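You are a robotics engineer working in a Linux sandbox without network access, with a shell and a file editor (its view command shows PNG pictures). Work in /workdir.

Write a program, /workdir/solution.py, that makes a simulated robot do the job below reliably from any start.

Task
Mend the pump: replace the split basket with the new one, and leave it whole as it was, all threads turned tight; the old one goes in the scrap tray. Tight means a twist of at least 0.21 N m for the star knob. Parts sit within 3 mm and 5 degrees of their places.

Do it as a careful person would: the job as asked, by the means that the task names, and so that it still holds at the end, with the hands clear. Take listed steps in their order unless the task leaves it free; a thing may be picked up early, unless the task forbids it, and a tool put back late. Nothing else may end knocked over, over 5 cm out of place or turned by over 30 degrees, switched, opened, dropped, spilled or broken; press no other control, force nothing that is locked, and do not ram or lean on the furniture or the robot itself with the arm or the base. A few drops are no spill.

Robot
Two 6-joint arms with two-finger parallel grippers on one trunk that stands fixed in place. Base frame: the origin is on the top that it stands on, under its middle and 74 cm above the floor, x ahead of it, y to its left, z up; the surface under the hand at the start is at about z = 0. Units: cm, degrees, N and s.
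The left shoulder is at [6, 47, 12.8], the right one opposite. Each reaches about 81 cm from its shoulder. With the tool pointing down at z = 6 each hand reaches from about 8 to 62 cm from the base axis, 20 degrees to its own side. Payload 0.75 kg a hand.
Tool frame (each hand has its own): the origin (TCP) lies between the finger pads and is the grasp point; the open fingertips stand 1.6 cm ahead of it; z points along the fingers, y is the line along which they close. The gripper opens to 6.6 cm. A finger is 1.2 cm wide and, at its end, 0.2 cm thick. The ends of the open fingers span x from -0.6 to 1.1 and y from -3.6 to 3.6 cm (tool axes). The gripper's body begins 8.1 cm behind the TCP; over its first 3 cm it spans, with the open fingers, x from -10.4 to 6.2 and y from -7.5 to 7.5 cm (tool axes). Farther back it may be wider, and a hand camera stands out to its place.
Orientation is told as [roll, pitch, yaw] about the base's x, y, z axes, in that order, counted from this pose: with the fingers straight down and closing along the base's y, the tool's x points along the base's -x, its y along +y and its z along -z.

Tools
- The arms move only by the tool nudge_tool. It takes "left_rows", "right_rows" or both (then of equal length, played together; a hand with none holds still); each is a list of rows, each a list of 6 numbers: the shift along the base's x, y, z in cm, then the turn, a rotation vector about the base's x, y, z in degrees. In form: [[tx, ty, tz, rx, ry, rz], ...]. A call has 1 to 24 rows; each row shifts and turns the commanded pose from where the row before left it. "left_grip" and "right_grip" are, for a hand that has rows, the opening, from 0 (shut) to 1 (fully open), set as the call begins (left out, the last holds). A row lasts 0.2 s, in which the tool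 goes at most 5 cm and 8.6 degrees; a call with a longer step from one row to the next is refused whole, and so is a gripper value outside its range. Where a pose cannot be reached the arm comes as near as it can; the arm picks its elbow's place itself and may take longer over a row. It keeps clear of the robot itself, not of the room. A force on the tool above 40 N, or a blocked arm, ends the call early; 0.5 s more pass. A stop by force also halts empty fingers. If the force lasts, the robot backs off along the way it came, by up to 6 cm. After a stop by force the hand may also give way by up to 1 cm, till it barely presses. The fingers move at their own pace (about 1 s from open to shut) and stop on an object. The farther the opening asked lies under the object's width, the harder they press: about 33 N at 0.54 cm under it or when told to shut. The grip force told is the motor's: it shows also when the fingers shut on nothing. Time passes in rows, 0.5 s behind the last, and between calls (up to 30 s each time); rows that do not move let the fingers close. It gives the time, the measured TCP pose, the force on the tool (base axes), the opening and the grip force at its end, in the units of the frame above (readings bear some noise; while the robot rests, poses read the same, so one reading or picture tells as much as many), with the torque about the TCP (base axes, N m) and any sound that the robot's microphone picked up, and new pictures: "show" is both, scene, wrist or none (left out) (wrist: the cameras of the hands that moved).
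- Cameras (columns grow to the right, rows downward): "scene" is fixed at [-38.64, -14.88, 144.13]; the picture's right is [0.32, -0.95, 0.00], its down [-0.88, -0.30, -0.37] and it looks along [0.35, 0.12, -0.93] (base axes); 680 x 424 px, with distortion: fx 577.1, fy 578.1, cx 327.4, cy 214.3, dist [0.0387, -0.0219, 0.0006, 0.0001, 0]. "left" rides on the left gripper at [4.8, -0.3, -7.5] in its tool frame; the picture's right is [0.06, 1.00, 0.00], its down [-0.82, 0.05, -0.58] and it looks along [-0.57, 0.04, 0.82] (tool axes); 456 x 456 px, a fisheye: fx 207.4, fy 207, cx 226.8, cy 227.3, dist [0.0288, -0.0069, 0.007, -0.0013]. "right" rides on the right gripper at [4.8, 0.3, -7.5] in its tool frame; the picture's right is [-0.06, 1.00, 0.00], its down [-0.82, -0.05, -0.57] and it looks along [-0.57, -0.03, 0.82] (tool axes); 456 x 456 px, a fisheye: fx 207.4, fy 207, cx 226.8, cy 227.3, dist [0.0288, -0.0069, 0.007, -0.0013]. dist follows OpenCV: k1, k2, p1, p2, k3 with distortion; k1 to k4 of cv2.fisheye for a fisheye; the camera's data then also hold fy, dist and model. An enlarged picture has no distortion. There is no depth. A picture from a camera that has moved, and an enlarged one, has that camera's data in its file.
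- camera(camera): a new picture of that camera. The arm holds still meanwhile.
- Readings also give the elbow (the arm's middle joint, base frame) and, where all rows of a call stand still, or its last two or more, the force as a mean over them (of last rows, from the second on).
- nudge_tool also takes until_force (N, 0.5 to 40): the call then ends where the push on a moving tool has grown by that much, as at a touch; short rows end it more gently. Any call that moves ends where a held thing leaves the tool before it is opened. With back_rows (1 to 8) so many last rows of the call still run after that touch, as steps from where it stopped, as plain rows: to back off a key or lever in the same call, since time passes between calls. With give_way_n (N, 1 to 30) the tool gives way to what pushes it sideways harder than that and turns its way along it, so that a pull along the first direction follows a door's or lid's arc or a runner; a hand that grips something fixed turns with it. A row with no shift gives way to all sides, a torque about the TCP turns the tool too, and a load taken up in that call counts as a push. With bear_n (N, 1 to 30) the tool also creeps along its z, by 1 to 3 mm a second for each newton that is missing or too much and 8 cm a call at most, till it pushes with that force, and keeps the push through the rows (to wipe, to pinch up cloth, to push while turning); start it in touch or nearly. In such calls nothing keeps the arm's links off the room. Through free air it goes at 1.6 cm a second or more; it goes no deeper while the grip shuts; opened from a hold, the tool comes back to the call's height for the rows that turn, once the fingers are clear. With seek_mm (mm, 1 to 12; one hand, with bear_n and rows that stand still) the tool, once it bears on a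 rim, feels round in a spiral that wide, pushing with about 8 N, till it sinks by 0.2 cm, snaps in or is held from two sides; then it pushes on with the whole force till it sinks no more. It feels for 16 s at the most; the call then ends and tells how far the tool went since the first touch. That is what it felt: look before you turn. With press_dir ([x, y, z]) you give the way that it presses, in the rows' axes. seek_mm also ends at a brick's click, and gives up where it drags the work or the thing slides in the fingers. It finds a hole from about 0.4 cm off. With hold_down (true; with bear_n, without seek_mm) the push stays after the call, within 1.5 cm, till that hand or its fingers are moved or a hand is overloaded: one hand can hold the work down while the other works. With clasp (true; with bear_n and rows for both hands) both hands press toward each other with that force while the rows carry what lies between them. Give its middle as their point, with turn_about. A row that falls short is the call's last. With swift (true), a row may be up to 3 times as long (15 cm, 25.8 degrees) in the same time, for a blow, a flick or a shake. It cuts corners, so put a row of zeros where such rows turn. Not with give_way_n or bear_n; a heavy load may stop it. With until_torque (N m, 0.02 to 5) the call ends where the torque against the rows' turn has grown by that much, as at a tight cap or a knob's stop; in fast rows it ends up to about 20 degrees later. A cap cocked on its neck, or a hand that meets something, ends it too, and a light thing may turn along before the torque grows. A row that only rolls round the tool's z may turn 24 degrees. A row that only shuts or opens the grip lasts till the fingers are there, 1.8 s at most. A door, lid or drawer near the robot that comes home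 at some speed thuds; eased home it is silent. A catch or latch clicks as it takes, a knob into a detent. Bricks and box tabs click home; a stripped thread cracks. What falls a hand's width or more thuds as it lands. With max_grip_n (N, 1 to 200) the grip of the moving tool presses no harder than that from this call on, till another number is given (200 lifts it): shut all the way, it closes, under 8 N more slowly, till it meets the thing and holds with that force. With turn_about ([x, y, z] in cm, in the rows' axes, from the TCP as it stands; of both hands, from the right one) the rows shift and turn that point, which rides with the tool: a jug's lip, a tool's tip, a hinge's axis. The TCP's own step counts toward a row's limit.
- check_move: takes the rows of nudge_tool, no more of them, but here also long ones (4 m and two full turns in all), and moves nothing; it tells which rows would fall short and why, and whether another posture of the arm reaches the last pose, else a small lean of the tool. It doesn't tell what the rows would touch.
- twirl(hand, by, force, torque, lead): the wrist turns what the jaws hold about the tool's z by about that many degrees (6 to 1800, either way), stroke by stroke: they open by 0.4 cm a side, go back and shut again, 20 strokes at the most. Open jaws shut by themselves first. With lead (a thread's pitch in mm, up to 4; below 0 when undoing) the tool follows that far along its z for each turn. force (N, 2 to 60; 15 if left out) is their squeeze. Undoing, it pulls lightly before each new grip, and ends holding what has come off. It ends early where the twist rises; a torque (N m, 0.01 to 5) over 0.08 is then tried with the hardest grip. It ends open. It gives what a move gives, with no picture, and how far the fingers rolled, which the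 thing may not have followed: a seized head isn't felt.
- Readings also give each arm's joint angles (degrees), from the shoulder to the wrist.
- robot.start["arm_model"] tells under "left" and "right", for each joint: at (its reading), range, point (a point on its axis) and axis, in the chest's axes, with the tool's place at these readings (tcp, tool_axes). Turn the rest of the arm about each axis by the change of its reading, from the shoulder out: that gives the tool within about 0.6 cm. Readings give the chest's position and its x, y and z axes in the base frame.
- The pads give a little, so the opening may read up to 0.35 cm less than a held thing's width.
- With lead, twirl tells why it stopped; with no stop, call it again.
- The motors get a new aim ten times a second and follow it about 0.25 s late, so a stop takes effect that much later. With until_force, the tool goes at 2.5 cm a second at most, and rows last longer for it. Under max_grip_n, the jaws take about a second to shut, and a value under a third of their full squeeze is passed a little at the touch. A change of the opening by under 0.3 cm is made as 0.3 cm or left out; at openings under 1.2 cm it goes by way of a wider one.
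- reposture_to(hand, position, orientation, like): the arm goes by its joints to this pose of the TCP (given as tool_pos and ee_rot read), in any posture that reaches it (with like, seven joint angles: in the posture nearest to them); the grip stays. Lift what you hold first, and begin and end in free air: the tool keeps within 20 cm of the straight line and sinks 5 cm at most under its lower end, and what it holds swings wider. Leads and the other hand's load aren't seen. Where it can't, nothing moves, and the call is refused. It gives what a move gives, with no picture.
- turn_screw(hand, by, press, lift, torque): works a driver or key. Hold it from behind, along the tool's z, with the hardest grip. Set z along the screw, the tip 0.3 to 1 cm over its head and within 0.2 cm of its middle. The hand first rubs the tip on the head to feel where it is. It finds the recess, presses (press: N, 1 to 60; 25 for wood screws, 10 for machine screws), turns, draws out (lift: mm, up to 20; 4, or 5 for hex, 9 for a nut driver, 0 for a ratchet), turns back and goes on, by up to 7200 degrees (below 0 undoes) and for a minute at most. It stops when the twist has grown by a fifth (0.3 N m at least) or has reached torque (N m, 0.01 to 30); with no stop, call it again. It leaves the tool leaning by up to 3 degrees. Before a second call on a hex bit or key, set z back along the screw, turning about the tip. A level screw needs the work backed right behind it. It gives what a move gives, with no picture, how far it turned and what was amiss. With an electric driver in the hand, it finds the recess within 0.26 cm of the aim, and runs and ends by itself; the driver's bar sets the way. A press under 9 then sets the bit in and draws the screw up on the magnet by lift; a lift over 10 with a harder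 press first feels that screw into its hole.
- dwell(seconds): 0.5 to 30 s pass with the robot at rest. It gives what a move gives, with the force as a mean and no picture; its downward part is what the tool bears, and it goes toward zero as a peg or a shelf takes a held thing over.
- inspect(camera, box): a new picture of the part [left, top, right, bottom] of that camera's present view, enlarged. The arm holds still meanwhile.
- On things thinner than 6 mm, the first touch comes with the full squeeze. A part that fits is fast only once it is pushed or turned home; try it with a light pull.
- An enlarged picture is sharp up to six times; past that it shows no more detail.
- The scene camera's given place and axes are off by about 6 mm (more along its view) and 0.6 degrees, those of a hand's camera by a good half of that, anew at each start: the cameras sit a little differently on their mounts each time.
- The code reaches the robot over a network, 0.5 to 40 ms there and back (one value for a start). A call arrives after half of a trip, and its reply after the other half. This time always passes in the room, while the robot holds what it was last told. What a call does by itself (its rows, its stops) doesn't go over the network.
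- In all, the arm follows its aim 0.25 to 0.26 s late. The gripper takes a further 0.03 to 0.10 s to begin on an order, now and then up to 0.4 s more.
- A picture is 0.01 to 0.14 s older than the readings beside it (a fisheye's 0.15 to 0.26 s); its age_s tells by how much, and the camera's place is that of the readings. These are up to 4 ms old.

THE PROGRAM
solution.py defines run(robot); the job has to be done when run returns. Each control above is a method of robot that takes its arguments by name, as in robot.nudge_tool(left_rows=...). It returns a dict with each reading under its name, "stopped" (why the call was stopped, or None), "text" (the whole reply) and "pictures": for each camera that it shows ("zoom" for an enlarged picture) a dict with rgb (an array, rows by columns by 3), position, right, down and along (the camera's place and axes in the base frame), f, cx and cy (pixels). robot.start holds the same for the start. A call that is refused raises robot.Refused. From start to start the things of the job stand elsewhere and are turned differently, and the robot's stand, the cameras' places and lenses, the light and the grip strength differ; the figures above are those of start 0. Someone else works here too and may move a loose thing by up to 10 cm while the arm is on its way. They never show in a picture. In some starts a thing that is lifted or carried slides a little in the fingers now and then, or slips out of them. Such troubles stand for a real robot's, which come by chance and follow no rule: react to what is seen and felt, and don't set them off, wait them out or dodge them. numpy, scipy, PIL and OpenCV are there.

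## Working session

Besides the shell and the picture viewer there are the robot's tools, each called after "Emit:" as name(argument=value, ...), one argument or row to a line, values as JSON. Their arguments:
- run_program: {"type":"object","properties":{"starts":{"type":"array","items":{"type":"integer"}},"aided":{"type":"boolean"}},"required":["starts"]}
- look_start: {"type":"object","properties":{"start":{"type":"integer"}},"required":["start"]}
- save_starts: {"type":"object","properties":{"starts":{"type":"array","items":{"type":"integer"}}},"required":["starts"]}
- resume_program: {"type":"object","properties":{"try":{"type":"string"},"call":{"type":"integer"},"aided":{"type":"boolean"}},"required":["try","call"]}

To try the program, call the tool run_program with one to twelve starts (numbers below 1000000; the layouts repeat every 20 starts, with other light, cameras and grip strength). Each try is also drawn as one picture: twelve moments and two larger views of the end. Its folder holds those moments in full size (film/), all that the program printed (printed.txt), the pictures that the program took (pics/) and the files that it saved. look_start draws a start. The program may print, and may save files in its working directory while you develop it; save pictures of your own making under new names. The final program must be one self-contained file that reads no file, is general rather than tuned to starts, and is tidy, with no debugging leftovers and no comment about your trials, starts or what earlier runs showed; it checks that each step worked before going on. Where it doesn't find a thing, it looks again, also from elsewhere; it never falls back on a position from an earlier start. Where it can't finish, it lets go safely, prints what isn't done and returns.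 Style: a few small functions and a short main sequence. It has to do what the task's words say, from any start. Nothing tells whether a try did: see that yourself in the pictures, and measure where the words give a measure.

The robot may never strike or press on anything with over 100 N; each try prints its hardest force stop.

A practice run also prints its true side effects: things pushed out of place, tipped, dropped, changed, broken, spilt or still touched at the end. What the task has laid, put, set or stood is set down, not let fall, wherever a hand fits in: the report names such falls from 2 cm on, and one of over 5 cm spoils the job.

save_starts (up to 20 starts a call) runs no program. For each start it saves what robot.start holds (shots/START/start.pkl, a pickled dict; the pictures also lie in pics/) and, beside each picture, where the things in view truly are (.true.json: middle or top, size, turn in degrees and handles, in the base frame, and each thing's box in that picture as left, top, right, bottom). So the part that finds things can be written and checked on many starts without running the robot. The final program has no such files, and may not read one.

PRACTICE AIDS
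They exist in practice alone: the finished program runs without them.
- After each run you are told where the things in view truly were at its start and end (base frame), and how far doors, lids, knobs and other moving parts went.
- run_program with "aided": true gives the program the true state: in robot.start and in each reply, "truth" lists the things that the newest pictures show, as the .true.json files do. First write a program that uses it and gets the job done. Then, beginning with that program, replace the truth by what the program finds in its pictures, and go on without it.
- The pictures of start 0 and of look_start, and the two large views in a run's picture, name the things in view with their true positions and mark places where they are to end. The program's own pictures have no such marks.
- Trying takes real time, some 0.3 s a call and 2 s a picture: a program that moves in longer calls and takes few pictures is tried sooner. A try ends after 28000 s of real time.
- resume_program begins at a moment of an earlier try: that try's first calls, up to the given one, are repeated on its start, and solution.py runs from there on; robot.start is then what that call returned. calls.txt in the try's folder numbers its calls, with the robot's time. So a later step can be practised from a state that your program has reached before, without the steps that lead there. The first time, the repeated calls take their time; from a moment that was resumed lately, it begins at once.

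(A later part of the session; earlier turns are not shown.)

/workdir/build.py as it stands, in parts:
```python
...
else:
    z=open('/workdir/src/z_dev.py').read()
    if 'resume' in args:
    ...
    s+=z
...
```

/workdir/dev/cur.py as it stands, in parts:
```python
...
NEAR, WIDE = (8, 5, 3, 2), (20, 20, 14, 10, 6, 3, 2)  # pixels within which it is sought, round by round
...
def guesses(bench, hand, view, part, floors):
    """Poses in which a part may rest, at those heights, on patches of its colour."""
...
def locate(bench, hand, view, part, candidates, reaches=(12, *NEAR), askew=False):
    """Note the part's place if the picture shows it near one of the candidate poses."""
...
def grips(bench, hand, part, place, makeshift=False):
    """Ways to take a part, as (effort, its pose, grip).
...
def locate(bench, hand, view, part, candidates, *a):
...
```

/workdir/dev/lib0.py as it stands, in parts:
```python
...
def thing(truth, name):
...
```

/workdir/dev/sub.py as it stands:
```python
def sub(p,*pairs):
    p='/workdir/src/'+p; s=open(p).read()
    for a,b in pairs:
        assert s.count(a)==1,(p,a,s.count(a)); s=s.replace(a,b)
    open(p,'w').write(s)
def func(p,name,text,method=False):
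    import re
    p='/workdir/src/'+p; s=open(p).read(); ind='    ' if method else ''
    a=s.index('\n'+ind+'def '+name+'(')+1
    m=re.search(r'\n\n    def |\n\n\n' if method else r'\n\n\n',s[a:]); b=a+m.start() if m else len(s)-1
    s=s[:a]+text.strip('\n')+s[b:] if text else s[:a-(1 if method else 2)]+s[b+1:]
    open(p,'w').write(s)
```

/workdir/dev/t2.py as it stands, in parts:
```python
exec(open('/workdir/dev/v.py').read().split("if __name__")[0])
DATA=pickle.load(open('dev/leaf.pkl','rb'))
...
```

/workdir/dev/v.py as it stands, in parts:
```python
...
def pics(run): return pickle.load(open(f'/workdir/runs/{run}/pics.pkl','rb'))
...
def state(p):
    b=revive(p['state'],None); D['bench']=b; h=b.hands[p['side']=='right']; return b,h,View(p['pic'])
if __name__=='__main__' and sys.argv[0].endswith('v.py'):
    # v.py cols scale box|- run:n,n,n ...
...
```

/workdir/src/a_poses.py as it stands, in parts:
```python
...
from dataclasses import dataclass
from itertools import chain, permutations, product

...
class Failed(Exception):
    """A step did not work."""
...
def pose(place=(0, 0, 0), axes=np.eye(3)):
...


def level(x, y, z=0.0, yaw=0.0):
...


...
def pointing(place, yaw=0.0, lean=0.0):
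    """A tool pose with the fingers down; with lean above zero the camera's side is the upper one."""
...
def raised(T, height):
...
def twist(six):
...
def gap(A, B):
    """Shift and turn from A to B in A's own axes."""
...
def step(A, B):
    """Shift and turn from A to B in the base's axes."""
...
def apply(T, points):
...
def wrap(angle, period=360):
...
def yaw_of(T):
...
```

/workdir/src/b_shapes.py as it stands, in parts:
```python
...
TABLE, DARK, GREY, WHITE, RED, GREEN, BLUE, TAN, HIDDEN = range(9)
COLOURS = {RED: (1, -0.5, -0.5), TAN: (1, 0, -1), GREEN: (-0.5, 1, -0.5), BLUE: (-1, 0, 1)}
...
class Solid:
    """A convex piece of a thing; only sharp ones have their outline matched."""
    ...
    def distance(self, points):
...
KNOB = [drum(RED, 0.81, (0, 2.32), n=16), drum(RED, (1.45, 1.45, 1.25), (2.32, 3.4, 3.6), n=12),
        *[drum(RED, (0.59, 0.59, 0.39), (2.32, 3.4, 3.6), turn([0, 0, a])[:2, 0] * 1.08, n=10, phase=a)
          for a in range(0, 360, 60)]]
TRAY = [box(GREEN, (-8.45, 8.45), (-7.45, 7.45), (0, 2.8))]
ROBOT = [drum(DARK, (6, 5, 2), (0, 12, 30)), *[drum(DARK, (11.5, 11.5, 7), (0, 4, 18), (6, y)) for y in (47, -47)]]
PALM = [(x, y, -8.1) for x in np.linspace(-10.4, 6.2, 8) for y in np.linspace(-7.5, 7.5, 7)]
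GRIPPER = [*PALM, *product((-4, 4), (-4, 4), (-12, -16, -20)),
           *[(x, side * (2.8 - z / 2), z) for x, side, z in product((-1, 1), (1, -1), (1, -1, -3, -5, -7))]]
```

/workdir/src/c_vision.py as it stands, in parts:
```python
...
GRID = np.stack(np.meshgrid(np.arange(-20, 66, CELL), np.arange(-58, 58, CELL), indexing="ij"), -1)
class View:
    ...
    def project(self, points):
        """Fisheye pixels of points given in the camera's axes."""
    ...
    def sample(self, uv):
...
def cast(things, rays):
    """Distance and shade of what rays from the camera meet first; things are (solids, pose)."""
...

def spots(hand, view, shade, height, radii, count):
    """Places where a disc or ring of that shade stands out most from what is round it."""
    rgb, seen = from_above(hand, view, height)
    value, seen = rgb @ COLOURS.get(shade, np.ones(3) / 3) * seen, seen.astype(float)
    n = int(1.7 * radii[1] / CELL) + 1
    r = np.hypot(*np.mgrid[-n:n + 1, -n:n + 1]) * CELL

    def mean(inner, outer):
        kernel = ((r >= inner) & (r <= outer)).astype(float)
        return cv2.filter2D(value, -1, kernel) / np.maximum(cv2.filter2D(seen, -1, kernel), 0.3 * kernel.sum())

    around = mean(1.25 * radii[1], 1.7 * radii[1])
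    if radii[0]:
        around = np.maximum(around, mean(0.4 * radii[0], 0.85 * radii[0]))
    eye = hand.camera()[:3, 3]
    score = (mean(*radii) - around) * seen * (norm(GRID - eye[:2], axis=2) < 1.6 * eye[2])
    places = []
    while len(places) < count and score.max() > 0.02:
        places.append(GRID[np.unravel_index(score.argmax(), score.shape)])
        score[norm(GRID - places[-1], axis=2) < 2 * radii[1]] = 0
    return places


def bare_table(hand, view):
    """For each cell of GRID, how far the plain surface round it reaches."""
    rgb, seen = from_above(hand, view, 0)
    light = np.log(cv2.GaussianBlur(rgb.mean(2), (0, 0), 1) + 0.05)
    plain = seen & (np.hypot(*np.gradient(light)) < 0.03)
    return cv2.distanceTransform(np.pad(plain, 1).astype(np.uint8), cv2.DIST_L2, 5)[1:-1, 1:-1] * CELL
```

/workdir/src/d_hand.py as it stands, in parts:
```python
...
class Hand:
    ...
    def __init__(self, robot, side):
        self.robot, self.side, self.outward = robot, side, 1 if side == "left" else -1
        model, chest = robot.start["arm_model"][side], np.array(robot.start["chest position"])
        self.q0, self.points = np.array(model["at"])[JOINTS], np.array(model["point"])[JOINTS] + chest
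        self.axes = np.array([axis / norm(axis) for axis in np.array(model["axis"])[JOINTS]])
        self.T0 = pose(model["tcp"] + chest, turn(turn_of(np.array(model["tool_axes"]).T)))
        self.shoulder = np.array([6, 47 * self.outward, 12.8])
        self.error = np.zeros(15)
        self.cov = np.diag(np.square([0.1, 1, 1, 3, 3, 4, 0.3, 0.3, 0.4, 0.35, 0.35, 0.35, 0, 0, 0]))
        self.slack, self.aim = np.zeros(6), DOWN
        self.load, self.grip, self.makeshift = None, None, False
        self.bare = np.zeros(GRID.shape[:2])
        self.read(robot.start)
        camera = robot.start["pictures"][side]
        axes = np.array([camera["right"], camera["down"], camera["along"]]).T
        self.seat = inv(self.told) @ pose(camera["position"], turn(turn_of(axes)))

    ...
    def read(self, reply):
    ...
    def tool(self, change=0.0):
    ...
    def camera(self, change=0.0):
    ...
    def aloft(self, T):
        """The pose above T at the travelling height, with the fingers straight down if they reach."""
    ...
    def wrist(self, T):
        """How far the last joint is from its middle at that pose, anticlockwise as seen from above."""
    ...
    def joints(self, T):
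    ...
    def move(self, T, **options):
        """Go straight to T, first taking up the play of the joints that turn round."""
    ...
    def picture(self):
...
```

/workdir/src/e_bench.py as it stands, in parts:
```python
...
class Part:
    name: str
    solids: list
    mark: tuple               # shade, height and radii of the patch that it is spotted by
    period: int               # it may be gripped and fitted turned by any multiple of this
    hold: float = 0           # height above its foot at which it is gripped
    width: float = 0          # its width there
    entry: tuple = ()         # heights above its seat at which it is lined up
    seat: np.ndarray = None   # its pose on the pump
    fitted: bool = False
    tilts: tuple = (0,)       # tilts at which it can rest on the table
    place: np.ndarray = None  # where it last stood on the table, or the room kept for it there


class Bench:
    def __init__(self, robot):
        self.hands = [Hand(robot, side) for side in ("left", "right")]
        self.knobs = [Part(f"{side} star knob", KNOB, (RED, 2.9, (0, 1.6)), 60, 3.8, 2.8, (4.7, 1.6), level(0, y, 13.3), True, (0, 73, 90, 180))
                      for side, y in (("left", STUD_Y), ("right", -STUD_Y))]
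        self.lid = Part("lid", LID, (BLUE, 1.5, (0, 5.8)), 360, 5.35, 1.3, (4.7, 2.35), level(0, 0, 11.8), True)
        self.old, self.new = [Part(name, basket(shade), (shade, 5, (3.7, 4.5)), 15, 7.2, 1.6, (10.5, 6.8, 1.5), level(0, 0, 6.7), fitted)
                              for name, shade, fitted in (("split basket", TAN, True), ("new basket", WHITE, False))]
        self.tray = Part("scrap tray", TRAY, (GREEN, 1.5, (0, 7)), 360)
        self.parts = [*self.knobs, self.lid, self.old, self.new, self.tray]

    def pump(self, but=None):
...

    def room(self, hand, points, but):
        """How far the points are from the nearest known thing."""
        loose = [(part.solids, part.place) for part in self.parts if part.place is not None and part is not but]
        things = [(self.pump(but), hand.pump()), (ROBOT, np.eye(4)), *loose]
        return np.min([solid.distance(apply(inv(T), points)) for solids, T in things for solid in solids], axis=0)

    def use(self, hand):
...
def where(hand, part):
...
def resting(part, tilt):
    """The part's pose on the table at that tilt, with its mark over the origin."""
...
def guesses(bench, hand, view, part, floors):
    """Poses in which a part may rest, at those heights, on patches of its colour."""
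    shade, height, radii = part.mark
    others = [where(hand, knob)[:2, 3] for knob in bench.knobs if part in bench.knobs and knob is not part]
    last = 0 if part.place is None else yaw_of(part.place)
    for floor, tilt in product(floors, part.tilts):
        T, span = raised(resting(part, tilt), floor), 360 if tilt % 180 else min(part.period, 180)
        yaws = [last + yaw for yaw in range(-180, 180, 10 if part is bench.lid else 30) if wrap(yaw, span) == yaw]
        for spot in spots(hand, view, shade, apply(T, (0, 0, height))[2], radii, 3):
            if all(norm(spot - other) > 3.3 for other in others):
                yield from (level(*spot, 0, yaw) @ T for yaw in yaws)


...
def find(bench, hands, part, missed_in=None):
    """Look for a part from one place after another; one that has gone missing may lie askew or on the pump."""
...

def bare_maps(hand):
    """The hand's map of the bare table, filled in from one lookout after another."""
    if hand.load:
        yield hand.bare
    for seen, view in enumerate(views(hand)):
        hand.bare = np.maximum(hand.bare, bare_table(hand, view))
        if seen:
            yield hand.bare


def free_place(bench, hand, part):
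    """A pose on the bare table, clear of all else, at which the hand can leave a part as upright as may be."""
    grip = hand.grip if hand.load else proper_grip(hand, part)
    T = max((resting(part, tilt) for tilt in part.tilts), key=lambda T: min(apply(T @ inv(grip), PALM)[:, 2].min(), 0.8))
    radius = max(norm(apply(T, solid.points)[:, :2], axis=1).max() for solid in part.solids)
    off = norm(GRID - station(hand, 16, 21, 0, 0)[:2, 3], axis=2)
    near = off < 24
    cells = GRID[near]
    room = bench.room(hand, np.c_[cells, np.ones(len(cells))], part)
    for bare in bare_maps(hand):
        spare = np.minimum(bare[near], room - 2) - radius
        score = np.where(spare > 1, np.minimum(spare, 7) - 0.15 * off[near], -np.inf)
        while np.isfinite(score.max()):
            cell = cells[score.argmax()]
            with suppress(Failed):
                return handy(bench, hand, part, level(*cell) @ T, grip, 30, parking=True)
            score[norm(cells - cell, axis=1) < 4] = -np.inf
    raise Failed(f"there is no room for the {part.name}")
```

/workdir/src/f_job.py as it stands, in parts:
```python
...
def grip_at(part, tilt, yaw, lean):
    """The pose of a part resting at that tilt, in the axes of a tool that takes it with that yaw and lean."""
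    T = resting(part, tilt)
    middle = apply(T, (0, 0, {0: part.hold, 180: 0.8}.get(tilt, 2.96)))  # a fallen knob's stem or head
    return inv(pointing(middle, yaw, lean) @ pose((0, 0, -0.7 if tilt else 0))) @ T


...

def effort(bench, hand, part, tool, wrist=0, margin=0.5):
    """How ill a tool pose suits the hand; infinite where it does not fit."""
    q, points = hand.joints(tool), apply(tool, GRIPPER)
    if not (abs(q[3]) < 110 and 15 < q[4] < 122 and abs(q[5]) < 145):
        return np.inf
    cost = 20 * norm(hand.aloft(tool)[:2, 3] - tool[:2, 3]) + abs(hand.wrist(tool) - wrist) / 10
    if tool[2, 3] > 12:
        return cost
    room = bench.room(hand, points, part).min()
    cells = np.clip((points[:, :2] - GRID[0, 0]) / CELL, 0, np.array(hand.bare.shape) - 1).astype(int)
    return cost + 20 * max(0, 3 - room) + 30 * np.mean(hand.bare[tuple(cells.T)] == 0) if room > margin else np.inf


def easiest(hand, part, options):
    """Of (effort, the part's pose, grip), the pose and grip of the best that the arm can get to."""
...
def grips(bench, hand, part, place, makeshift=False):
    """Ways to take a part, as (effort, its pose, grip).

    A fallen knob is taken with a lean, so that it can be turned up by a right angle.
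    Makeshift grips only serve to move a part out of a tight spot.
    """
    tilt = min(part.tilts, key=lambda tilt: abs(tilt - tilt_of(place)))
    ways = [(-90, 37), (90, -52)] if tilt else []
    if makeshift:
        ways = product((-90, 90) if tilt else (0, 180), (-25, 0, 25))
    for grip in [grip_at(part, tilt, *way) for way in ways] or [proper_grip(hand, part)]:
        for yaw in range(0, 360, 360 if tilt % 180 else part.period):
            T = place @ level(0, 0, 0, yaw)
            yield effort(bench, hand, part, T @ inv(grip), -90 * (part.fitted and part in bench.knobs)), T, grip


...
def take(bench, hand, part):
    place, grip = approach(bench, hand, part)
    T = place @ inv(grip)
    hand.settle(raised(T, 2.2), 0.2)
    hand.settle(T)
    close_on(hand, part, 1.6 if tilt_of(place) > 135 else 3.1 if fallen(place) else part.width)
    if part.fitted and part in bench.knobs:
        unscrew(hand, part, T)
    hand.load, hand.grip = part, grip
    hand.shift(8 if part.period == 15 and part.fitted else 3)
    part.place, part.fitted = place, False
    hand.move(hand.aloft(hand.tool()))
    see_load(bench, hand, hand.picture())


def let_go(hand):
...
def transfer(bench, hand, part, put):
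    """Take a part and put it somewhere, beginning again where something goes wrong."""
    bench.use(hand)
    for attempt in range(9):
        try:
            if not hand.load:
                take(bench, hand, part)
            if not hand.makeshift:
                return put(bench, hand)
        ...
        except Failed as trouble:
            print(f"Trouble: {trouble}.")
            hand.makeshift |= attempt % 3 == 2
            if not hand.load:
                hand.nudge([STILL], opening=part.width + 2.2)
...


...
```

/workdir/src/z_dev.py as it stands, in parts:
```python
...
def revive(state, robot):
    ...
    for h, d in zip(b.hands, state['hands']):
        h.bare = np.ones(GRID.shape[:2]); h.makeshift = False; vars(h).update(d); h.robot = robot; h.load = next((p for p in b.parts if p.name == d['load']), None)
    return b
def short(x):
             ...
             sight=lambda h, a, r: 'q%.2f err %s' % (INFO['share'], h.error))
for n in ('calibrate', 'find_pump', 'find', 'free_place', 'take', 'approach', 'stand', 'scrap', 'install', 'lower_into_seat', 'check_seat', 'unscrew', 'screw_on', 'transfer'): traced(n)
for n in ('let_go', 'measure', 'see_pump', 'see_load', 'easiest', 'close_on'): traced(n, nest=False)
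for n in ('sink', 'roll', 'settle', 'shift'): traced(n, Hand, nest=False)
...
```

```bash
cd /workdir; cat > dev/t3.py <<'E'
exec(open('/workdir/dev/sub.py').read())
sub('b_shapes.py',
('''ROBOT = [drum''','''LEAFLET = [Solid(WHITE, [(x, y, z) for x, z in ((0, 0), (15.3, 26.5), (19.3, 0)) for y in (-21, 21)])]
PRINT = "994599659 934495589 954994499 999976588 992799399 352999399 926999699"  # how light it is at PRINT_POINTS
PRINT_POINTS = [(0.5 * up, y, 0.866 * up) for up in np.arange(22.5, 3, -3) for y in np.arange(4.5, -20, -3)]
ROBOT = [drum'''),
('''PALM = [(x, y, -8.1) for x in np.linspace(-10.4, 6.2, 8) for y in np.linspace(-7.5, 7.5, 7)]
GRIPPER = [*PALM, *product((-4, 4), (-4, 4), (-12, -16, -20)),''','''PALM = list(product(np.linspace(-10.4, 6.2, 8), np.linspace(-7.5, 7.5, 7), (-8.1, -11.1)))
GRIPPER = [*PALM, *product((-4, 4), (-4, 4), (-14, -17, -20, -23)),'''))
sub('d_hand.py',
('''        self.bare = np.zeros(GRID.shape[:2])
''','''        self.bare, self.mishaps = np.zeros(GRID.shape[:2]), []
'''))
sub('e_bench.py',
('''        self.parts = [*self.knobs, self.lid, self.old, self.new, self.tray]
''','''        self.leaflet = Part("leaflet", LEAFLET)
        self.parts = [*self.knobs, self.lid, self.old, self.new, self.tray, self.leaflet]
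'''),
('''    mark: tuple               # shade''','''    mark: tuple = ()          # shade'''),
('''    period: int               # it may''','''    period: int = 360         # it may'''),
('''(GREEN, 1.5, (0, 7)), 360)''','''(GREEN, 1.5, (0, 7)))'''),
('''    def room(self, hand, points, but):
        """How far the points are from the nearest known thing."""
        loose = [(part.solids, part.place) for part in self.parts if part.place is not None and part is not but]
        things = [(self.pump(but), hand.pump()), (ROBOT, np.eye(4)), *loose]
        return np.min([solid.distance(apply(inv(T), points)) for solids, T in things for solid in solids], axis=0)
''','''    def things(self, hand, but):
        loose = [(part.solids, part.place) for part in self.parts if part.place is not None and part is not but]
        return [(self.pump(but), hand.pump()), (ROBOT, np.eye(4)), *loose]

    def room(self, hand, points, but):
        """How far the points are from the nearest known thing."""
        things = self.things(hand, but)
        return np.min([solid.distance(apply(inv(T), points)) for solids, T in things for solid in solids], axis=0)

    def hides(self, hand, point, but):
        """Whether a known thing stands between the hand's camera and the point."""
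        eye = inv(hand.camera())
        return cast([(solids, eye @ T) for solids, T in self.things(hand, but)], apply(eye, [point]))[0][0] < 1
'''),
('''    others = [where(hand, knob)[:2, 3] for knob in bench.knobs if part in bench.knobs and knob is not part]
''',''),
('''        for spot in spots(hand, view, shade, apply(T, (0, 0, height))[2], radii, 3):
            if all(norm(spot - other) > 3.3 for other in others):
                yield from (level(*spot, 0, yaw) @ T for yaw in yaws)
''','''        z = apply(T, (0, 0, height))[2]
        clear = (spot for spot in spots(hand, view, shade, z, radii, 8) if not bench.hides(hand, (*spot, z), part))
        yield from (level(*spot, 0, yaw) @ T for spot, yaw in product(islice(clear, 3), yaws))
'''),
('''def bare_maps(hand):''','''def see_leaflet(bench, hand, view):
    """Note where the leaflet stands if the picture shows its print."""
    shades = np.array([*PRINT.replace(" ", "")], float)
    shades -= shades.mean()
    places, best = np.array(list(product(range(15, 60), range(-50, 50), [0]))), 0.7
    for yaw in range(-30, 31, 3):
        points = apply(level(0, 0, 0, yaw), PRINT_POINTS) + places[:, None]
        light = view.sample(view.project(apply(inv(hand.camera()), points))).mean(2)
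        score = light @ shades / norm(shades) / (norm(light - light.mean(1, keepdims=True), axis=1) + 0.05)
        if score.max() > best:
            best, bench.leaflet.place = score.max(), level(*places[score.argmax()], yaw)


def bare_maps(bench, hand):'''),
('''        hand.bare = np.maximum(hand.bare, bare_table(hand, view))
''','''        hand.bare = np.maximum(hand.bare, bare_table(hand, view))
        see_leaflet(bench, hand, view)
'''),
('''    T = max((resting(part, tilt) for tilt in part.tilts), key=lambda T: min(apply(T @ inv(grip), PALM)[:, 2].min(), 0.8))
''','''    poses = [resting(part, tilt) for tilt in part.tilts]
    T = max(poses, key=lambda T: (abs((T @ inv(grip))[2, 1]) < 0.15, min(apply(T @ inv(grip), PALM)[:, 2].min(), 0.8)))
'''),
('''    room = bench.room(hand, np.c_[cells, np.ones(len(cells))], part)
    for bare in bare_maps(hand):
''','''    for bare in bare_maps(bench, hand):
        room = bench.room(hand, np.c_[cells, np.ones(len(cells))], part)
'''))
sub('a_poses.py',('import chain, permutations','import chain, islice, permutations'))
func('f_job.py','effort','''
def effort(bench, hand, part, tool, wrist=0, margin=0.5):
    """How ill a tool pose suits the hand; infinite where it does not fit, or has twice led to trouble."""
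    q, above, top = hand.joints(tool), raised(tool, 6), hand.aloft(tool)
    if not (abs(q[3]) < 110 and 15 < q[4] < 122 and abs(q[5]) < 145):
        return np.inf
    cost = 20 * norm(top[:2, 3] - tool[:2, 3]) + abs(hand.wrist(tool) - wrist) / 10
    if tool[2, 3] > 12:
        return cost
    way = [tool, raised(tool, 3), *(above @ twist(t * gap(above, top)) for t in (0, 0.2, 0.4, 0.6))]
    room = bench.room(hand, np.concatenate([apply(T, GRIPPER) for T in way]), part).min()
    mishaps = sum(norm(step(T, tool)[:2]) < 2 and abs(wrap(yaw_of(T) - yaw_of(tool))) < 12 for T in hand.mishaps)
    return cost + 20 * max(0, 3 - room) if room > margin and mishaps < 2 else np.inf
''')
sub('f_job.py',
('''    middle = apply(T, (0, 0, {0: part.hold, 180: 0.8}.get(tilt, 2.96)))  # a fallen knob's stem or head
    return inv(pointing(middle, yaw, lean) @ pose((0, 0, -0.7 if tilt else 0))) @ T
''','''    height = {0: part.hold, 180: 0.8}.get(tilt, 2.96 if yaw % 180 else 1.8)  # a fallen knob's stem, head or middle
    return inv(pointing(apply(T, (0, 0, height)), yaw, lean) @ pose((0, 0, -0.7 if tilt else 0))) @ T
'''),
('''product((-90, 90) if tilt else (0, 180), (-25, 0, 25))''','''product(range(0, 360, 90 if tilt else 180), (-25, 0, 25))'''),
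('''            hand.makeshift |= attempt % 3 == 2
''','''            hand.mishaps.append(hand.tool())
            hand.makeshift |= attempt % 3 == 2
'''),
('''                hand.move(hand.aloft(hand.tool()))
    raise Failed(f"the {part.name} could not be moved")''','''                hand.move(hand.aloft(hand.tool()))
                if attempt % 3 == 2 and not (hand.load or part.fitted):
                    find(bench, [hand], part, hand.picture())
    raise Failed(f"the {part.name} could not be moved")'''))
sub('z_dev.py',('h.makeshift = False;','h.makeshift = False; h.mishaps = [];'),("'calibrate', 'find_pump',","'calibrate', 'find_pump',"),
("for n in ('let_go', 'measure',","EXTRA['see_leaflet'] = lambda h, a, r: short(a[0].leaflet.place)\nfor n in ('see_leaflet', 'let_go', 'measure',"))
E
python3 dev/t3.py
cat > dev/t1.py <<'E'
exec(open('/workdir/dev/v.py').read().split("if __name__")[0])
src=open('/workdir/src/c_vision.py').read(); a=src.index('def spots'); b=src.index('def bare_table')
exec(src[a:b].replace('places.append(GRID[np.unravel_index(score.argmax(), score.shape)])','places.append(GRID[np.unravel_index(score.argmax(), score.shape)]); SC.append(score.max())'))
res={}
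for r in sorted(glob.glob('runs/030*')+glob.glob('runs/027*')):
    r=r.split('/')[1]; P=pics(r)
    for p in P[12::3]:
        if not p.get('side'): continue
        b,h,v=state(p)
        if h.load: continue
        K=np.array([t['centre'] for t in p['truth'] if t['name']=='star knob']).reshape(-1,3)
        eye=h.camera()[:3,3]
        for w in ((1,-.5,-.5),(1,-1.4,.4)):
            COLOURS[RED]=w; SC=[]
            for s,sc in zip(spots(h,v,RED,2.0,(0,1.6),8),SC):
                ray=np.r_[s,2]-eye; ray/=norm(ray)
                d=min([norm(np.cross(k-eye,ray)) for k in K]+[99])
                hid=cast([(so,inv(h.camera())@T) for so,T in b.things(h,None) if so is not KNOB],apply(inv(h.camera()),[(*s,2)]))[0][0]<1
                if not hid: res.setdefault((w,'true' if d<2.2 else 'near' if d<4.5 else 'false'),[]).append((round(float(sc),3),r,p['n'],s.round()))
for k,v in res.items():
    s=np.array([x[0] for x in v]); print(k,len(s),np.percentile(s,[0,5,25,50,75,95,100]))
    print('   ',sorted(v,key=lambda x:x[0]*(1 if k[1]=='true' else -1))[:6])
E
python3 dev/t1.py
```

```text
((1, -0.5, -0.5), 'false') 473 [0.02 0.02 0.03 0.05 0.06 0.08 0.16]
    [(0.159, '030_start66', 15, array([54., 48.])), (0.12, '030_start60', 18, array([50., 46.])), (0.118, '027_start23', 12, array([66., 52.])), (0.112, '027_start26', 15, array([54., 49.])), (0.108, '027_start23', 15, array([-14.,  16.])), (0.106, '027_start27', 18, array([46., 49.]))]
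((1, -1.4, 0.4), 'false') 585 [0.02 0.02 0.04 0.05 0.06 0.08 0.14]
    [(0.142, '030_start66', 15, array([54., 48.])), (0.127, '027_start23', 12, array([66., 52.])), (0.123, '027_start27', 18, array([46., 49.])), (0.12, '027_start29', 12, array([ 6., -9.])), (0.118, '030_start60', 18, array([50., 46.])), (0.116, '027_start26', 15, array([54., 49.]))]
((1, -0.5, -0.5), 'true') 132 [0.02 0.04 0.23 0.3  0.37 0.43 0.51]
    [(0.023, '030_start61', 87, array([  1., -15.])), (0.031, '030_start62', 48, array([22., 37.])), (0.031, '030_start62', 87, array([ -4., -18.])), (0.034, '030_start66', 27, array([15., 20.])), (0.035, '030_start60', 24, array([18., 22.])), (0.038, '027_start31', 27, array([12., 20.]))]
((1, -1.4, 0.4), 'true') 132 [0.02 0.04 0.22 0.28 0.35 0.4  0.48]
    [(0.021, '030_start61', 87, array([  1., -15.])), (0.022, '030_start64', 27, array([ 15., -20.])), (0.028, '030_start62', 48, array([22., 37.])), (0.029, '027_start21', 54, array([ 40., -15.])), (0.029, '030_start62', 87, array([ -4., -18.])), (0.036, '027_start24', 21, array([17., 30.]))]
((1, -1.4, 0.4), 'near') 18 [0.02 0.02 0.03 0.06 0.19 0.26 0.27]
    [(0.269, '027_start28', 27, array([12., 24.])), (0.261, '027_start28', 21, array([12., 24.])), (0.247, '027_start21', 54, array([ 43., -17.])), (0.23, '027_start27', 30, array([ 10., -23.])), (0.222, '030_start70', 96, array([ 33., -18.])), (0.082, '030_start60', 18, array([ 20., -25.]))]
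((1, -0.5, -0.5), 'near') 10 [0.02 0.02 0.03 0.14 0.26 0.28 0.28]
    [(0.28, '027_start28', 27, array([12., 24.])), (0.273, '027_start28', 21, array([12., 24.])), (0.261, '027_start21', 54, array([ 43., -17.])), (0.241, '030_start70', 96, array([ 33., -18.])), (0.232, '027_start27', 30, array([ 10., -23.])), (0.052, '027_start27', 45, array([23., 21.]))]
```

```bash
cd /workdir; cat > dev/t3.py <<'E'
exec(open('/workdir/dev/sub.py').read())
sub('c_vision.py',('score.max() > 0.02:','score.max() > (0.12 if shade == RED else 0.02):'))
E
python3 dev/t3.py
cat > dev/t1.py <<'E'
exec(open('/workdir/dev/v.py').read().split("if __name__")[0])
src=open('/workdir/src/c_vision.py').read(); a=src.index('def spots'); b=src.index('def bare_table')
exec(src[a:b].replace('places.append(GRID[np.unravel_index(score.argmax(), score.shape)])','places.append(GRID[np.unravel_index(score.argmax(), score.shape)]); SC.append(score.max())').replace('0.12 if','0.02 if'))
for r in sorted(glob.glob('runs/030*')+glob.glob('runs/027*')):
    r=r.split('/')[1]; P=pics(r); out=[]
    for side in ('left','right'):
        p=[p for p in P if p.get('side')==side][0]
        b,h,v=state(p); SC=[]; spots(h,v,RED,16.8,(0,1.6),4); out.append(np.array(SC))
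    print(r,*out)
for r,n,k in (('030_start64',56,1),('030_start66',29,2),('030_start70',104,0)):
    p=pics(r)[n]; b,h,v=state(p); part=b.parts[k]; TEXT.clear()
    print(locate(b,h,v,part,guesses(b,h,v,part,[0]),WIDE) or locate(b,h,v,part,guesses(b,h,v,part,[1,13]),WIDE,True)); print('\n'.join(TEXT))
    if k==0:
        for c,T,g in grips(b,h,part,part.place,True): print('%.0f'%c,short(T@inv(g)))
E
python3 dev/t1.py
```

```text
027_start20 [0.35 0.04 0.03 0.03] [0.35 0.27 0.09 0.09]
027_start21 [0.34 0.07 0.04 0.04] [0.39 0.29 0.06 0.05]
027_start22 [0.38 0.36 0.05 0.05] [0.38 0.28 0.07 0.06]
027_start23 [0.44 0.14 0.07 0.05] [0.33 0.27 0.18 0.12]
027_start24 [0.34 0.31 0.06 0.05] [0.32 0.29 0.21 0.13]
027_start25 [0.38 0.38 0.08 0.07] [0.41 0.32 0.32 0.07]
027_start26 [0.35 0.32 0.07 0.04] [0.34 0.28 0.09 0.09]
027_start27 [0.36 0.27 0.05 0.04] [0.41 0.09 0.08 0.07]
027_start28 [0.37 0.28 0.06 0.05] [0.39 0.33 0.05 0.05]
027_start29 [0.2  0.08 0.07 0.06] [0.37 0.26 0.22 0.12]
027_start30 [0.4  0.35 0.1  0.08] [0.25 0.19 0.12 0.06]
027_start31 [0.37 0.33 0.06 0.06] [0.37 0.28 0.07 0.06]
030_start60 [0.35 0.04 0.03 0.03] [0.38 0.29 0.06 0.06]
030_start61 [0.38 0.05 0.05 0.05] [0.4  0.33 0.06 0.06]
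030_start62 [0.47 0.44 0.06 0.06] [0.39 0.31 0.08 0.05]
030_start64 [0.41 0.35 0.05 0.05] [0.38 0.28 0.12 0.12]
030_start66 [0.52 0.5  0.12 0.06] [0.46 0.35 0.08 0.05]
030_start70 [0.39 0.31 0.06 0.05] [0.29 0.26 0.25 0.07]
True
   0   0.0 locate right star knob pic36 32 [0.77 0.77 0.67 0.63] (38.28 -28.99 0.29 y51 t0.0) tilt 0
True
   0   0.0 locate lid pic37 54 [0.35 0.31 0.29 0.28] False
   0   0.0 locate lid pic37 108 [0.99 0.99 0.99 0.8 ] (20.37 -0.42 13.75 y1 t19.8) tilt 20
True
   0   0.0 locate left star knob pic38 84 [0.99 0.98 0.97 0.95] (2.16 12.11 1.34 y74 t90.0) tilt 90
inf (3.80 11.32 1.97 y74 t25.0)
inf (3.89 11.61 2.04 y74 t0.0)
16 (3.97 11.89 1.97 y74 t25.0)
inf (5.28 11.20 1.97 y164 t25.0)
inf (5.00 11.28 2.04 y164 t0.0)
inf (4.72 11.36 1.97 y164 t25.0)
35 (3.97 11.89 1.97 y-106 t25.0)
inf (3.89 11.61 2.04 y-106 t0.0)
inf (3.80 11.32 1.97 y-106 t25.0)
inf (4.72 11.36 1.97 y-16 t25.0)
inf (5.00 11.28 2.04 y-16 t0.0)
inf (5.28 11.20 1.97 y-16 t25.0)
```

```bash
cd /workdir; cat > dev/t3.py <<'E'
exec(open('/workdir/dev/sub.py').read())
func('e_bench.py','hides','',method=True)
sub('e_bench.py',('''        z = apply(T, (0, 0, height))[2]
        clear = (spot for spot in spots(hand, view, shade, z, radii, 8) if not bench.hides(hand, (*spot, z), part))
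''','''        z, eye = apply(T, (0, 0, height))[2], hand.camera()[:3, 3]
        clear = (spot for spot in spots(hand, view, shade, z, radii, 8)
                 if bench.room(hand, np.linspace((*spot, z), eye), part).min() > 0.8)
'''),('on patches of its colour."""','on patches of its colour that no known thing accounts for."""'))
E
python3 dev/t3.py; sed -n 38,62p src/e_bench.py
cat > dev/t1.py <<'E'
exec(open('/workdir/dev/v.py').read().split("if __name__")[0])
for r,n,k in (('030_start64',56,1),('030_start66',29,2),('030_start70',104,0)):
    p=pics(r)[n]; b,h,v=state(p); part=b.parts[k]; TEXT.clear()
    print(locate(b,h,v,part,guesses(b,h,v,part,[0]),WIDE) or locate(b,h,v,part,guesses(b,h,v,part,[1,13]),WIDE,True)); print('\n'.join(TEXT))
E
python3 dev/t1.py
```

```text
        outside = [part for part in (self.lid, *self.knobs) if part.fitted and part is not but]
        return PUMP + [solid for part in outside for solid in shifted(part.solids, part.seat)]

    def things(self, hand, but):
        loose = [(part.solids, part.place) for part in self.parts if part.place is not None and part is not but]
        return [(self.pump(but), hand.pump()), (ROBOT, np.eye(4)), *loose]

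    def room(self, hand, points, but):
        """How far the points are from the nearest known thing."""
        things = self.things(hand, but)
        return np.min([solid.distance(apply(inv(T), points)) for solids, T in things for solid in solids], axis=0)

    def use(self, hand):
        """Get the other hand out of this one's way."""
        for other in self.hands:
            if other is not hand:
                rest(other)
        return hand

    def nearest(self, part):
        """The hands, the one nearer to the part first."""
        return sorted(self.hands, key=lambda hand: norm(where(hand, part)[:2, 3] - hand.shoulder[:2]))


def where(hand, part):
False
   0   0.0 locate right star knob pic0 0 [] False
   0   0.0 locate right star knob pic0 0 [] False
True
   0   0.0 locate lid pic1 54 [0.23 0.21 0.2  0.2 ] False
   0   0.0 locate lid pic1 108 [0.99 0.99 0.99 0.8 ] (20.37 -0.42 13.75 y1 t19.8) tilt 20
True
   0   0.0 locate left star knob pic2 28 [0.99 0.98 0.97 0.95] (2.16 12.11 1.34 y74 t90.0) tilt 90
```

```bash
cd /workdir; cat > dev/t3.py <<'E'
exec(open('/workdir/dev/sub.py').read())
sub('e_bench.py',('''    def things(self, hand, but):
        loose = [(part.solids, part.place) for part in self.parts if part.place is not None and part is not but]
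        return [(self.pump(but), hand.pump()), (ROBOT, np.eye(4)), *loose]

''',''),('''        things = self.things(hand, but)
''','''        loose = [(part.solids, part.place) for part in self.parts if part.place is not None and part is not but]
        things = [(self.pump(but), hand.pump()), (ROBOT, np.eye(4)), *loose]
'''))
E
python3 dev/t3.py; python3 build.py extra=dev/x_top.py
```

```text
1259 lines
```

Emit:
run_program(
  starts=[60,61,64,66,70,74,76,77],
  aided=true,
)

```text
start 60: the program ran to its end; ended at 1193 s after 912 calls; force stops 2, the hardest at 43 N; side effects: none; picture: runs/031_start60/film.png
truly, at the start (base frame, cm): new basket middle [4.8, 16.5, 4.0], turned -175.0 degrees; strainer lid middle [16.0, -1.0, 14.4], turned -90.0 degrees; star knob middle [16.0, 5.8, 15.1], turned -90.0 degrees; star knob middle [16.0, -7.8, 15.1], turned -90.0 degrees; poolpump scrap top [10.4, -25.5, 0.4], turned -95.0 degrees; pool pump middle [26.4, -1.0, 7.3], turned -90.0 degrees; pool pump leaflet middle [39.7, 31.5, 13.3], turned -88.0 degrees; scrap tray middle [10.4, -25.5, 1.4], turned -95.0 degrees
truly, at the end (base frame, cm): strainer lid middle [16.1, -1.0, 14.4], turned -90.0 degrees; star knob middle [17.4, 22.0, 1.8], turned -179.0 degrees; star knob middle [29.1, -23.0, 1.8], turned 150.0 degrees; split basket middle [10.6, -25.4, 4.4], turned -91.0 degrees; poolpump scrap top [10.4, -25.5, 0.4], turned -95.0 degrees; pool pump leaflet middle [39.7, 31.5, 13.3], turned -88.0 degrees; scrap tray middle [10.4, -25.5, 1.4], turned -95.0 degrees; garden sliding door middle [41.7, 76.3, 39.4], slid to 125.0 (shut 0.0, open 125.0)
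truly, parts that move: garden sliding door slides from 0 (shut) to 1250 (open) mm: 1250 at the start, 1250 to 1250 on the way, 1250 at the end
topple 0 [36.7, -17.0, 2.6] 0 -49.0 took 41
Trouble: the right hand is held up.
Trouble: the right hand is held up.
Trouble: the right hand was stopped: stopped in row 1 (right hand): the force on the tool passed its limit at 43 N (the readings are from after the stop); the commanded pose is now the measured one.
Trouble: the right hand is held up.
Trouble: the right hand is held up.
Trouble: the right hand cannot get at the right star knob's place.
topple 1 [-0.9, -17.1, 1.4] 67 -59.0 took 243
topple 2 [26.3, 26.1, 1.5] 90 -44.0 took 72
topple 3 [28.5, -36.5, 1.8] 180 146.0 took 96
topple 4 [13.8, 17.3, 1.8] 180 17.0 took 104
The pump is mended.
t 1193 cpu 114 calls 912 pics 126

start 61: the program ran to its end; ended at 1104 s after 874 calls; force stops 0; side effects: none; picture: runs/031_start61/film.png
truly, at the start (base frame, cm): new basket middle [15.8, 19.9, 4.0], turned -2.0 degrees; strainer lid middle [16.0, -1.0, 14.4], turned -90.0 degrees; star knob middle [16.0, 5.8, 15.1], turned -90.0 degrees; star knob middle [16.0, -7.8, 15.1], turned -90.0 degrees; poolpump scrap top [21.5, -28.3, 0.4], turned -115.0 degrees; pool pump middle [26.4, -1.0, 7.3], turned -90.0 degrees; scrap tray middle [21.5, -28.3, 1.4], turned -115.0 degrees; pool pump leaflet middle [45.2, 32.8, 13.3], turned -91.0 degrees
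truly, at the end (base frame, cm): strainer lid middle [16.0, -1.0, 14.4], turned -90.0 degrees; star knob middle [2.3, 23.4, 1.8], turned 119.0 degrees; star knob middle [5.1, -20.3, 1.8], turned 30.0 degrees; split basket middle [21.5, -28.1, 4.4], turned -121.0 degrees; poolpump scrap top [21.5, -28.3, 0.4], turned -115.0 degrees; pool pump leaflet middle [45.2, 32.8, 13.3], turned -91.0 degrees; scrap tray middle [21.5, -28.3, 1.4], turned -115.0 degrees; garden sliding door middle [41.7, 76.3, 39.4], slid to 125.0 (shut 0.0, open 125.0)
truly, parts that move: garden sliding door slides from 0 (shut) to 1250 (open) mm: 1250 at the start, 1250 to 1250 on the way, 1250 at the end
topple 0 [-5.0, -15.8, 2.6] 0 -76.0 took 40
topple 1 [28.5, -12.5, 1.8] 180 -147.0 took 110
topple 2 [3.6, 26.3, 1.8] 180 91.0 took 109
topple 3 [1.5, -14.1, 1.8] 180 97.0 took 103
topple 4 [-7.9, 26.7, 1.8] 180 -28.0 took 102
The pump is mended.
t 1104 cpu 52 calls 874 pics 120

start 64: the program ran to its end; ended at 1025 s after 861 calls; force stops 0; side effects: none; picture: runs/031_start64/film.png
truly, at the start (base frame, cm): new basket middle [29.7, 30.4, 4.0], turned 27.0 degrees; strainer lid middle [26.0, 4.0, 14.4], turned -90.0 degrees; star knob middle [26.0, 10.8, 15.1], turned -90.0 degrees; star knob middle [26.0, -2.8, 15.1], turned -90.0 degrees; poolpump scrap top [39.5, -26.5, 0.4], turned -94.0 degrees; pool pump middle [36.4, 4.0, 7.3], turned -90.0 degrees; scrap tray middle [39.5, -26.5, 1.4], turned -94.0 degrees; pool pump leaflet middle [52.2, 38.8, 13.3], turned -75.0 degrees
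truly, at the end (base frame, cm): strainer lid middle [26.1, 4.0, 14.4], turned -90.0 degrees; star knob middle [16.6, 22.8, 1.8], turned 91.0 degrees; star knob middle [16.2, -20.5, 1.8], turned -89.0 degrees; split basket middle [39.8, -26.3, 4.4], turned -134.0 degrees; poolpump scrap top [39.5, -26.5, 0.4], turned -94.0 degrees; pool pump leaflet middle [52.2, 38.8, 13.3], turned -75.0 degrees; scrap tray middle [39.5, -26.5, 1.4], turned -94.0 degrees
topple 0 [-5.3, 26.2, 2.6] 0 -95.0 took 43
topple 1 [2.4, -23.1, 1.8] 180 -47.0 took 93
topple 2 [19.9, 25.6, 1.5] 90 -12.0 took 96
topple 3 [10.5, -26.3, 1.8] 180 18.0 took 93
topple 4 [15.6, 20.9, 1.8] 180 -24.0 took 96
The pump is mended.
t 1025 cpu 52 calls 861 pics 117

start 66: the program ran to its end; ended at 1027 s after 831 calls; force stops 0; side effects: none; picture: runs/031_start66/film.png
truly, at the start (base frame, cm): new basket middle [5.0, 11.5, 4.0], turned 180.0 degrees; strainer lid middle [21.0, -1.0, 14.4], turned -90.0 degrees; star knob middle [21.0, 5.8, 15.1], turned -90.0 degrees; star knob middle [21.0, -7.8, 15.1], turned -90.0 degrees; poolpump scrap top [25.5, -24.5, 0.4], turned -93.0 degrees; pool pump middle [31.4, -1.0, 7.3], turned -90.0 degrees; scrap tray middle [25.5, -24.5, 1.4], turned -93.0 degrees; pool pump leaflet middle [42.7, 33.3, 13.3], turned -93.0 degrees
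truly, at the end (base frame, cm): strainer lid middle [21.0, -1.0, 14.4], turned 90.0 degrees; star knob middle [16.3, 21.2, 1.8], turned -121.0 degrees; star knob middle [6.6, -23.3, 1.8], turned -120.0 degrees; split basket middle [25.6, -24.2, 4.4], turned -121.0 degrees; poolpump scrap top [25.5, -24.5, 0.4], turned -93.0 degrees; pool pump leaflet middle [42.7, 33.3, 13.3], turned -93.0 degrees; scrap tray middle [25.5, -24.5, 1.4], turned -93.0 degrees; garden sliding door middle [46.7, 76.3, 39.4], slid to 125.0 (shut 0.0, open 125.0)
truly, parts that move: garden sliding door slides from 0 (shut) to 1250 (open) mm: 1250 at the start, 1250 to 1250 on the way, 1250 at the end
topple 0 [-8.5, -16.5, 2.6] 0 -69.0 took 45
topple 1 [9.7, -20.8, 1.8] 180 55.0 took 95
topple 2 [21.0, 25.1, 1.8] 180 84.0 took 116
topple 3 [-4.5, -22.8, 1.3] 73 -66.0 took 63
topple 4 [20.1, 25.4, 1.5] 90 107.0 took 70
The pump is mended.
t 1027 cpu 50 calls 831 pics 111

start 70: the program ran to its end; ended at 1081 s after 907 calls; force stops 0; side effects: none; picture: runs/031_start70/film.png
truly, at the start (base frame, cm): new basket middle [20.4, 20.5, 4.0], turned 70.0 degrees; strainer lid middle [26.0, 4.0, 14.4], turned -90.0 degrees; star knob middle [26.0, 10.8, 15.1], turned -90.0 degrees; star knob middle [26.0, -2.8, 15.1], turned -90.0 degrees; poolpump scrap top [15.1, -17.1, 0.4], turned -92.0 degrees; pool pump middle [36.4, 4.0, 7.3], turned -90.0 degrees; scrap tray middle [15.1, -17.1, 1.4], turned -92.0 degrees
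truly, at the end (base frame, cm): strainer lid middle [25.9, 4.0, 14.4], turned -90.0 degrees; star knob middle [6.9, 23.0, 1.8], turned -61.0 degrees; star knob middle [33.4, -23.6, 1.8], turned -2.0 degrees; split basket middle [15.3, -17.3, 4.4], turned -93.0 degrees; poolpump scrap top [15.1, -17.1, 0.4], turned -92.0 degrees; pool pump leaflet middle [56.1, 39.1, 13.3], turned -81.0 degrees; scrap tray middle [15.1, -17.1, 1.4], turned -92.0 degrees; pool pump middle [36.4, 4.0, 7.3], turned -90.0 degrees
Trouble: the new basket does not go into its seat.
topple 0 [-3.0, 16.3, 2.6] 0 -151.0 took 62
topple 1 [38.9, -32.2, 1.8] 180 -26.0 took 104
topple 2 [30.9, 36.7, 1.5] 90 154.0 took 68
topple 3 [31.4, -12.5, 1.8] 180 -172.0 took 142
topple 4 [3.6, 14.6, 1.5] 90 133.0 took 75
The pump is mended.
t 1080 cpu 49 calls 907 pics 122

start 74: the program ran to its end; ended at 1062 s after 862 calls; force stops 0; side effects: none; picture: runs/031_start74/film.png
truly, at the start (base frame, cm): new basket middle [16.7, 25.0, 4.0], turned -103.0 degrees; strainer lid middle [21.0, 4.0, 14.4], turned -90.0 degrees; star knob middle [21.0, 10.8, 15.1], turned -90.0 degrees; star knob middle [21.0, -2.8, 15.1], turned -90.0 degrees; poolpump scrap top [21.7, -19.5, 0.4], turned -116.0 degrees; pool pump middle [31.4, 4.0, 7.3], turned -90.0 degrees; pool pump leaflet middle [43.8, 36.5, 13.3], turned -108.0 degrees; scrap tray middle [21.7, -19.5, 1.4], turned -116.0 degrees
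truly, at the end (base frame, cm): strainer lid middle [21.1, 4.1, 14.4], turned -90.0 degrees; star knob middle [5.7, 17.1, 1.8], turned 150.0 degrees; star knob middle [2.8, -16.7, 1.8], turned -119.0 degrees; split basket middle [21.6, -19.7, 4.4], turned -104.0 degrees; poolpump scrap top [21.7, -19.5, 0.4], turned -116.0 degrees; pool pump leaflet middle [43.8, 36.5, 13.3], turned -108.0 degrees; scrap tray middle [21.7, -19.5, 1.4], turned -116.0 degrees; pool pump middle [31.4, 4.0, 7.3], turned -90.0 degrees
Trouble: the fingers did not close on the new basket.
topple 0 [4.0, 16.2, 2.6] 0 111.0 took 40
topple 1 [8.3, -15.7, 1.5] 90 -22.0 took 89
topple 2 [28.1, 41.2, 1.3] 73 22.0 took 69
topple 3 [6.8, -8.4, 1.5] 90 21.0 took 103
topple 4 [9.8, 13.8, 1.8] 180 19.0 took 130
The pump is mended.
t 1062 cpu 50 calls 862 pics 115

start 76: the program ran to its end; ended at 1003 s after 802 calls; force stops 0; side effects: none; picture: runs/031_start76/film.png
truly, at the start (base frame, cm): new basket middle [19.7, 23.8, 4.0], turned -6.0 degrees; strainer lid middle [21.0, -1.0, 14.4], turned -90.0 degrees; star knob middle [21.0, 5.8, 15.1], turned -90.0 degrees; star knob middle [21.0, -7.8, 15.1], turned -90.0 degrees; poolpump scrap top [15.9, -29.0, 0.4], turned -115.0 degrees; pool pump middle [31.4, -1.0, 7.3], turned -90.0 degrees; pool pump leaflet middle [39.0, 36.4, 13.3], turned -94.0 degrees; scrap tray middle [15.9, -29.0, 1.4], turned -115.0 degrees
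truly, at the end (base frame, cm): strainer lid middle [21.0, -1.2, 14.4], turned 90.0 degrees; star knob middle [6.8, 20.4, 1.8], turned 61.0 degrees; star knob middle [1.3, -17.4, 1.8], turned 149.0 degrees; split basket middle [15.9, -29.0, 4.4], turned -106.0 degrees; poolpump scrap top [15.9, -29.0, 0.4], turned -115.0 degrees; pool pump leaflet middle [39.0, 36.4, 13.3], turned -94.0 degrees; scrap tray middle [15.9, -29.0, 1.4], turned -115.0 degrees
Trouble: the fingers did not close on the new basket.
Trouble: the lid slipped out of the fingers.
topple 0 [-1.9, -28.5, 2.6] 0 146.0 took 53
topple 1 [47.5, -23.1, 1.3] 73 -117.0 took 71
topple 2 [-4.0, 20.2, 1.3] 73 -93.0 took 66
topple 3 [-1.8, -16.7, 1.8] 180 54.0 took 102
topple 4 [13.7, 17.3, 1.3] 73 -120.0 took 71
The pump is mended.
t 1002 cpu 47 calls 802 pics 108

start 77: the program ran to its end; ended at 60 s after 35 calls; force stops 0; side effects: none; picture: runs/031_start77/film.png
truly, at the start (base frame, cm): new basket middle [22.2, 30.1, 4.0], turned 107.0 degrees; strainer lid middle [16.0, 4.0, 14.4], turned -90.0 degrees; star knob middle [16.0, 10.8, 15.1], turned -90.0 degrees; star knob middle [16.0, -2.8, 15.1], turned -90.0 degrees; poolpump scrap top [20.1, -21.7, 0.4], turned -75.0 degrees; pool pump middle [26.4, 4.0, 7.3], turned -90.0 degrees; pool pump leaflet middle [43.9, 38.0, 13.3], turned -89.0 degrees; scrap tray middle [20.1, -21.7, 1.4], turned -75.0 degrees
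truly, at the end (base frame, cm): new basket middle [22.2, 30.1, 4.0], turned 107.0 degrees; strainer lid middle [16.0, 4.0, 14.4], turned -90.0 degrees; star knob middle [16.0, 10.8, 15.1], turned -90.0 degrees; star knob middle [16.0, -2.8, 15.1], turned -90.0 degrees; poolpump scrap top [20.1, -21.7, 0.4], turned -75.0 degrees; pool pump leaflet middle [43.9, 38.0, 13.3], turned -89.0 degrees; scrap tray middle [20.1, -21.7, 1.4], turned -75.0 degrees; pool pump middle [26.4, 4.0, 7.3], turned -90.0 degrees
Stopped: the left hand cannot be calibrated. Not done: find the things, take off the left star knob, take off the right star knob, take off the lid, scrap the split basket, fit the new basket, topple, topple, topple, topple, topple.
t 60 cpu 6 calls 35 pics 8
```

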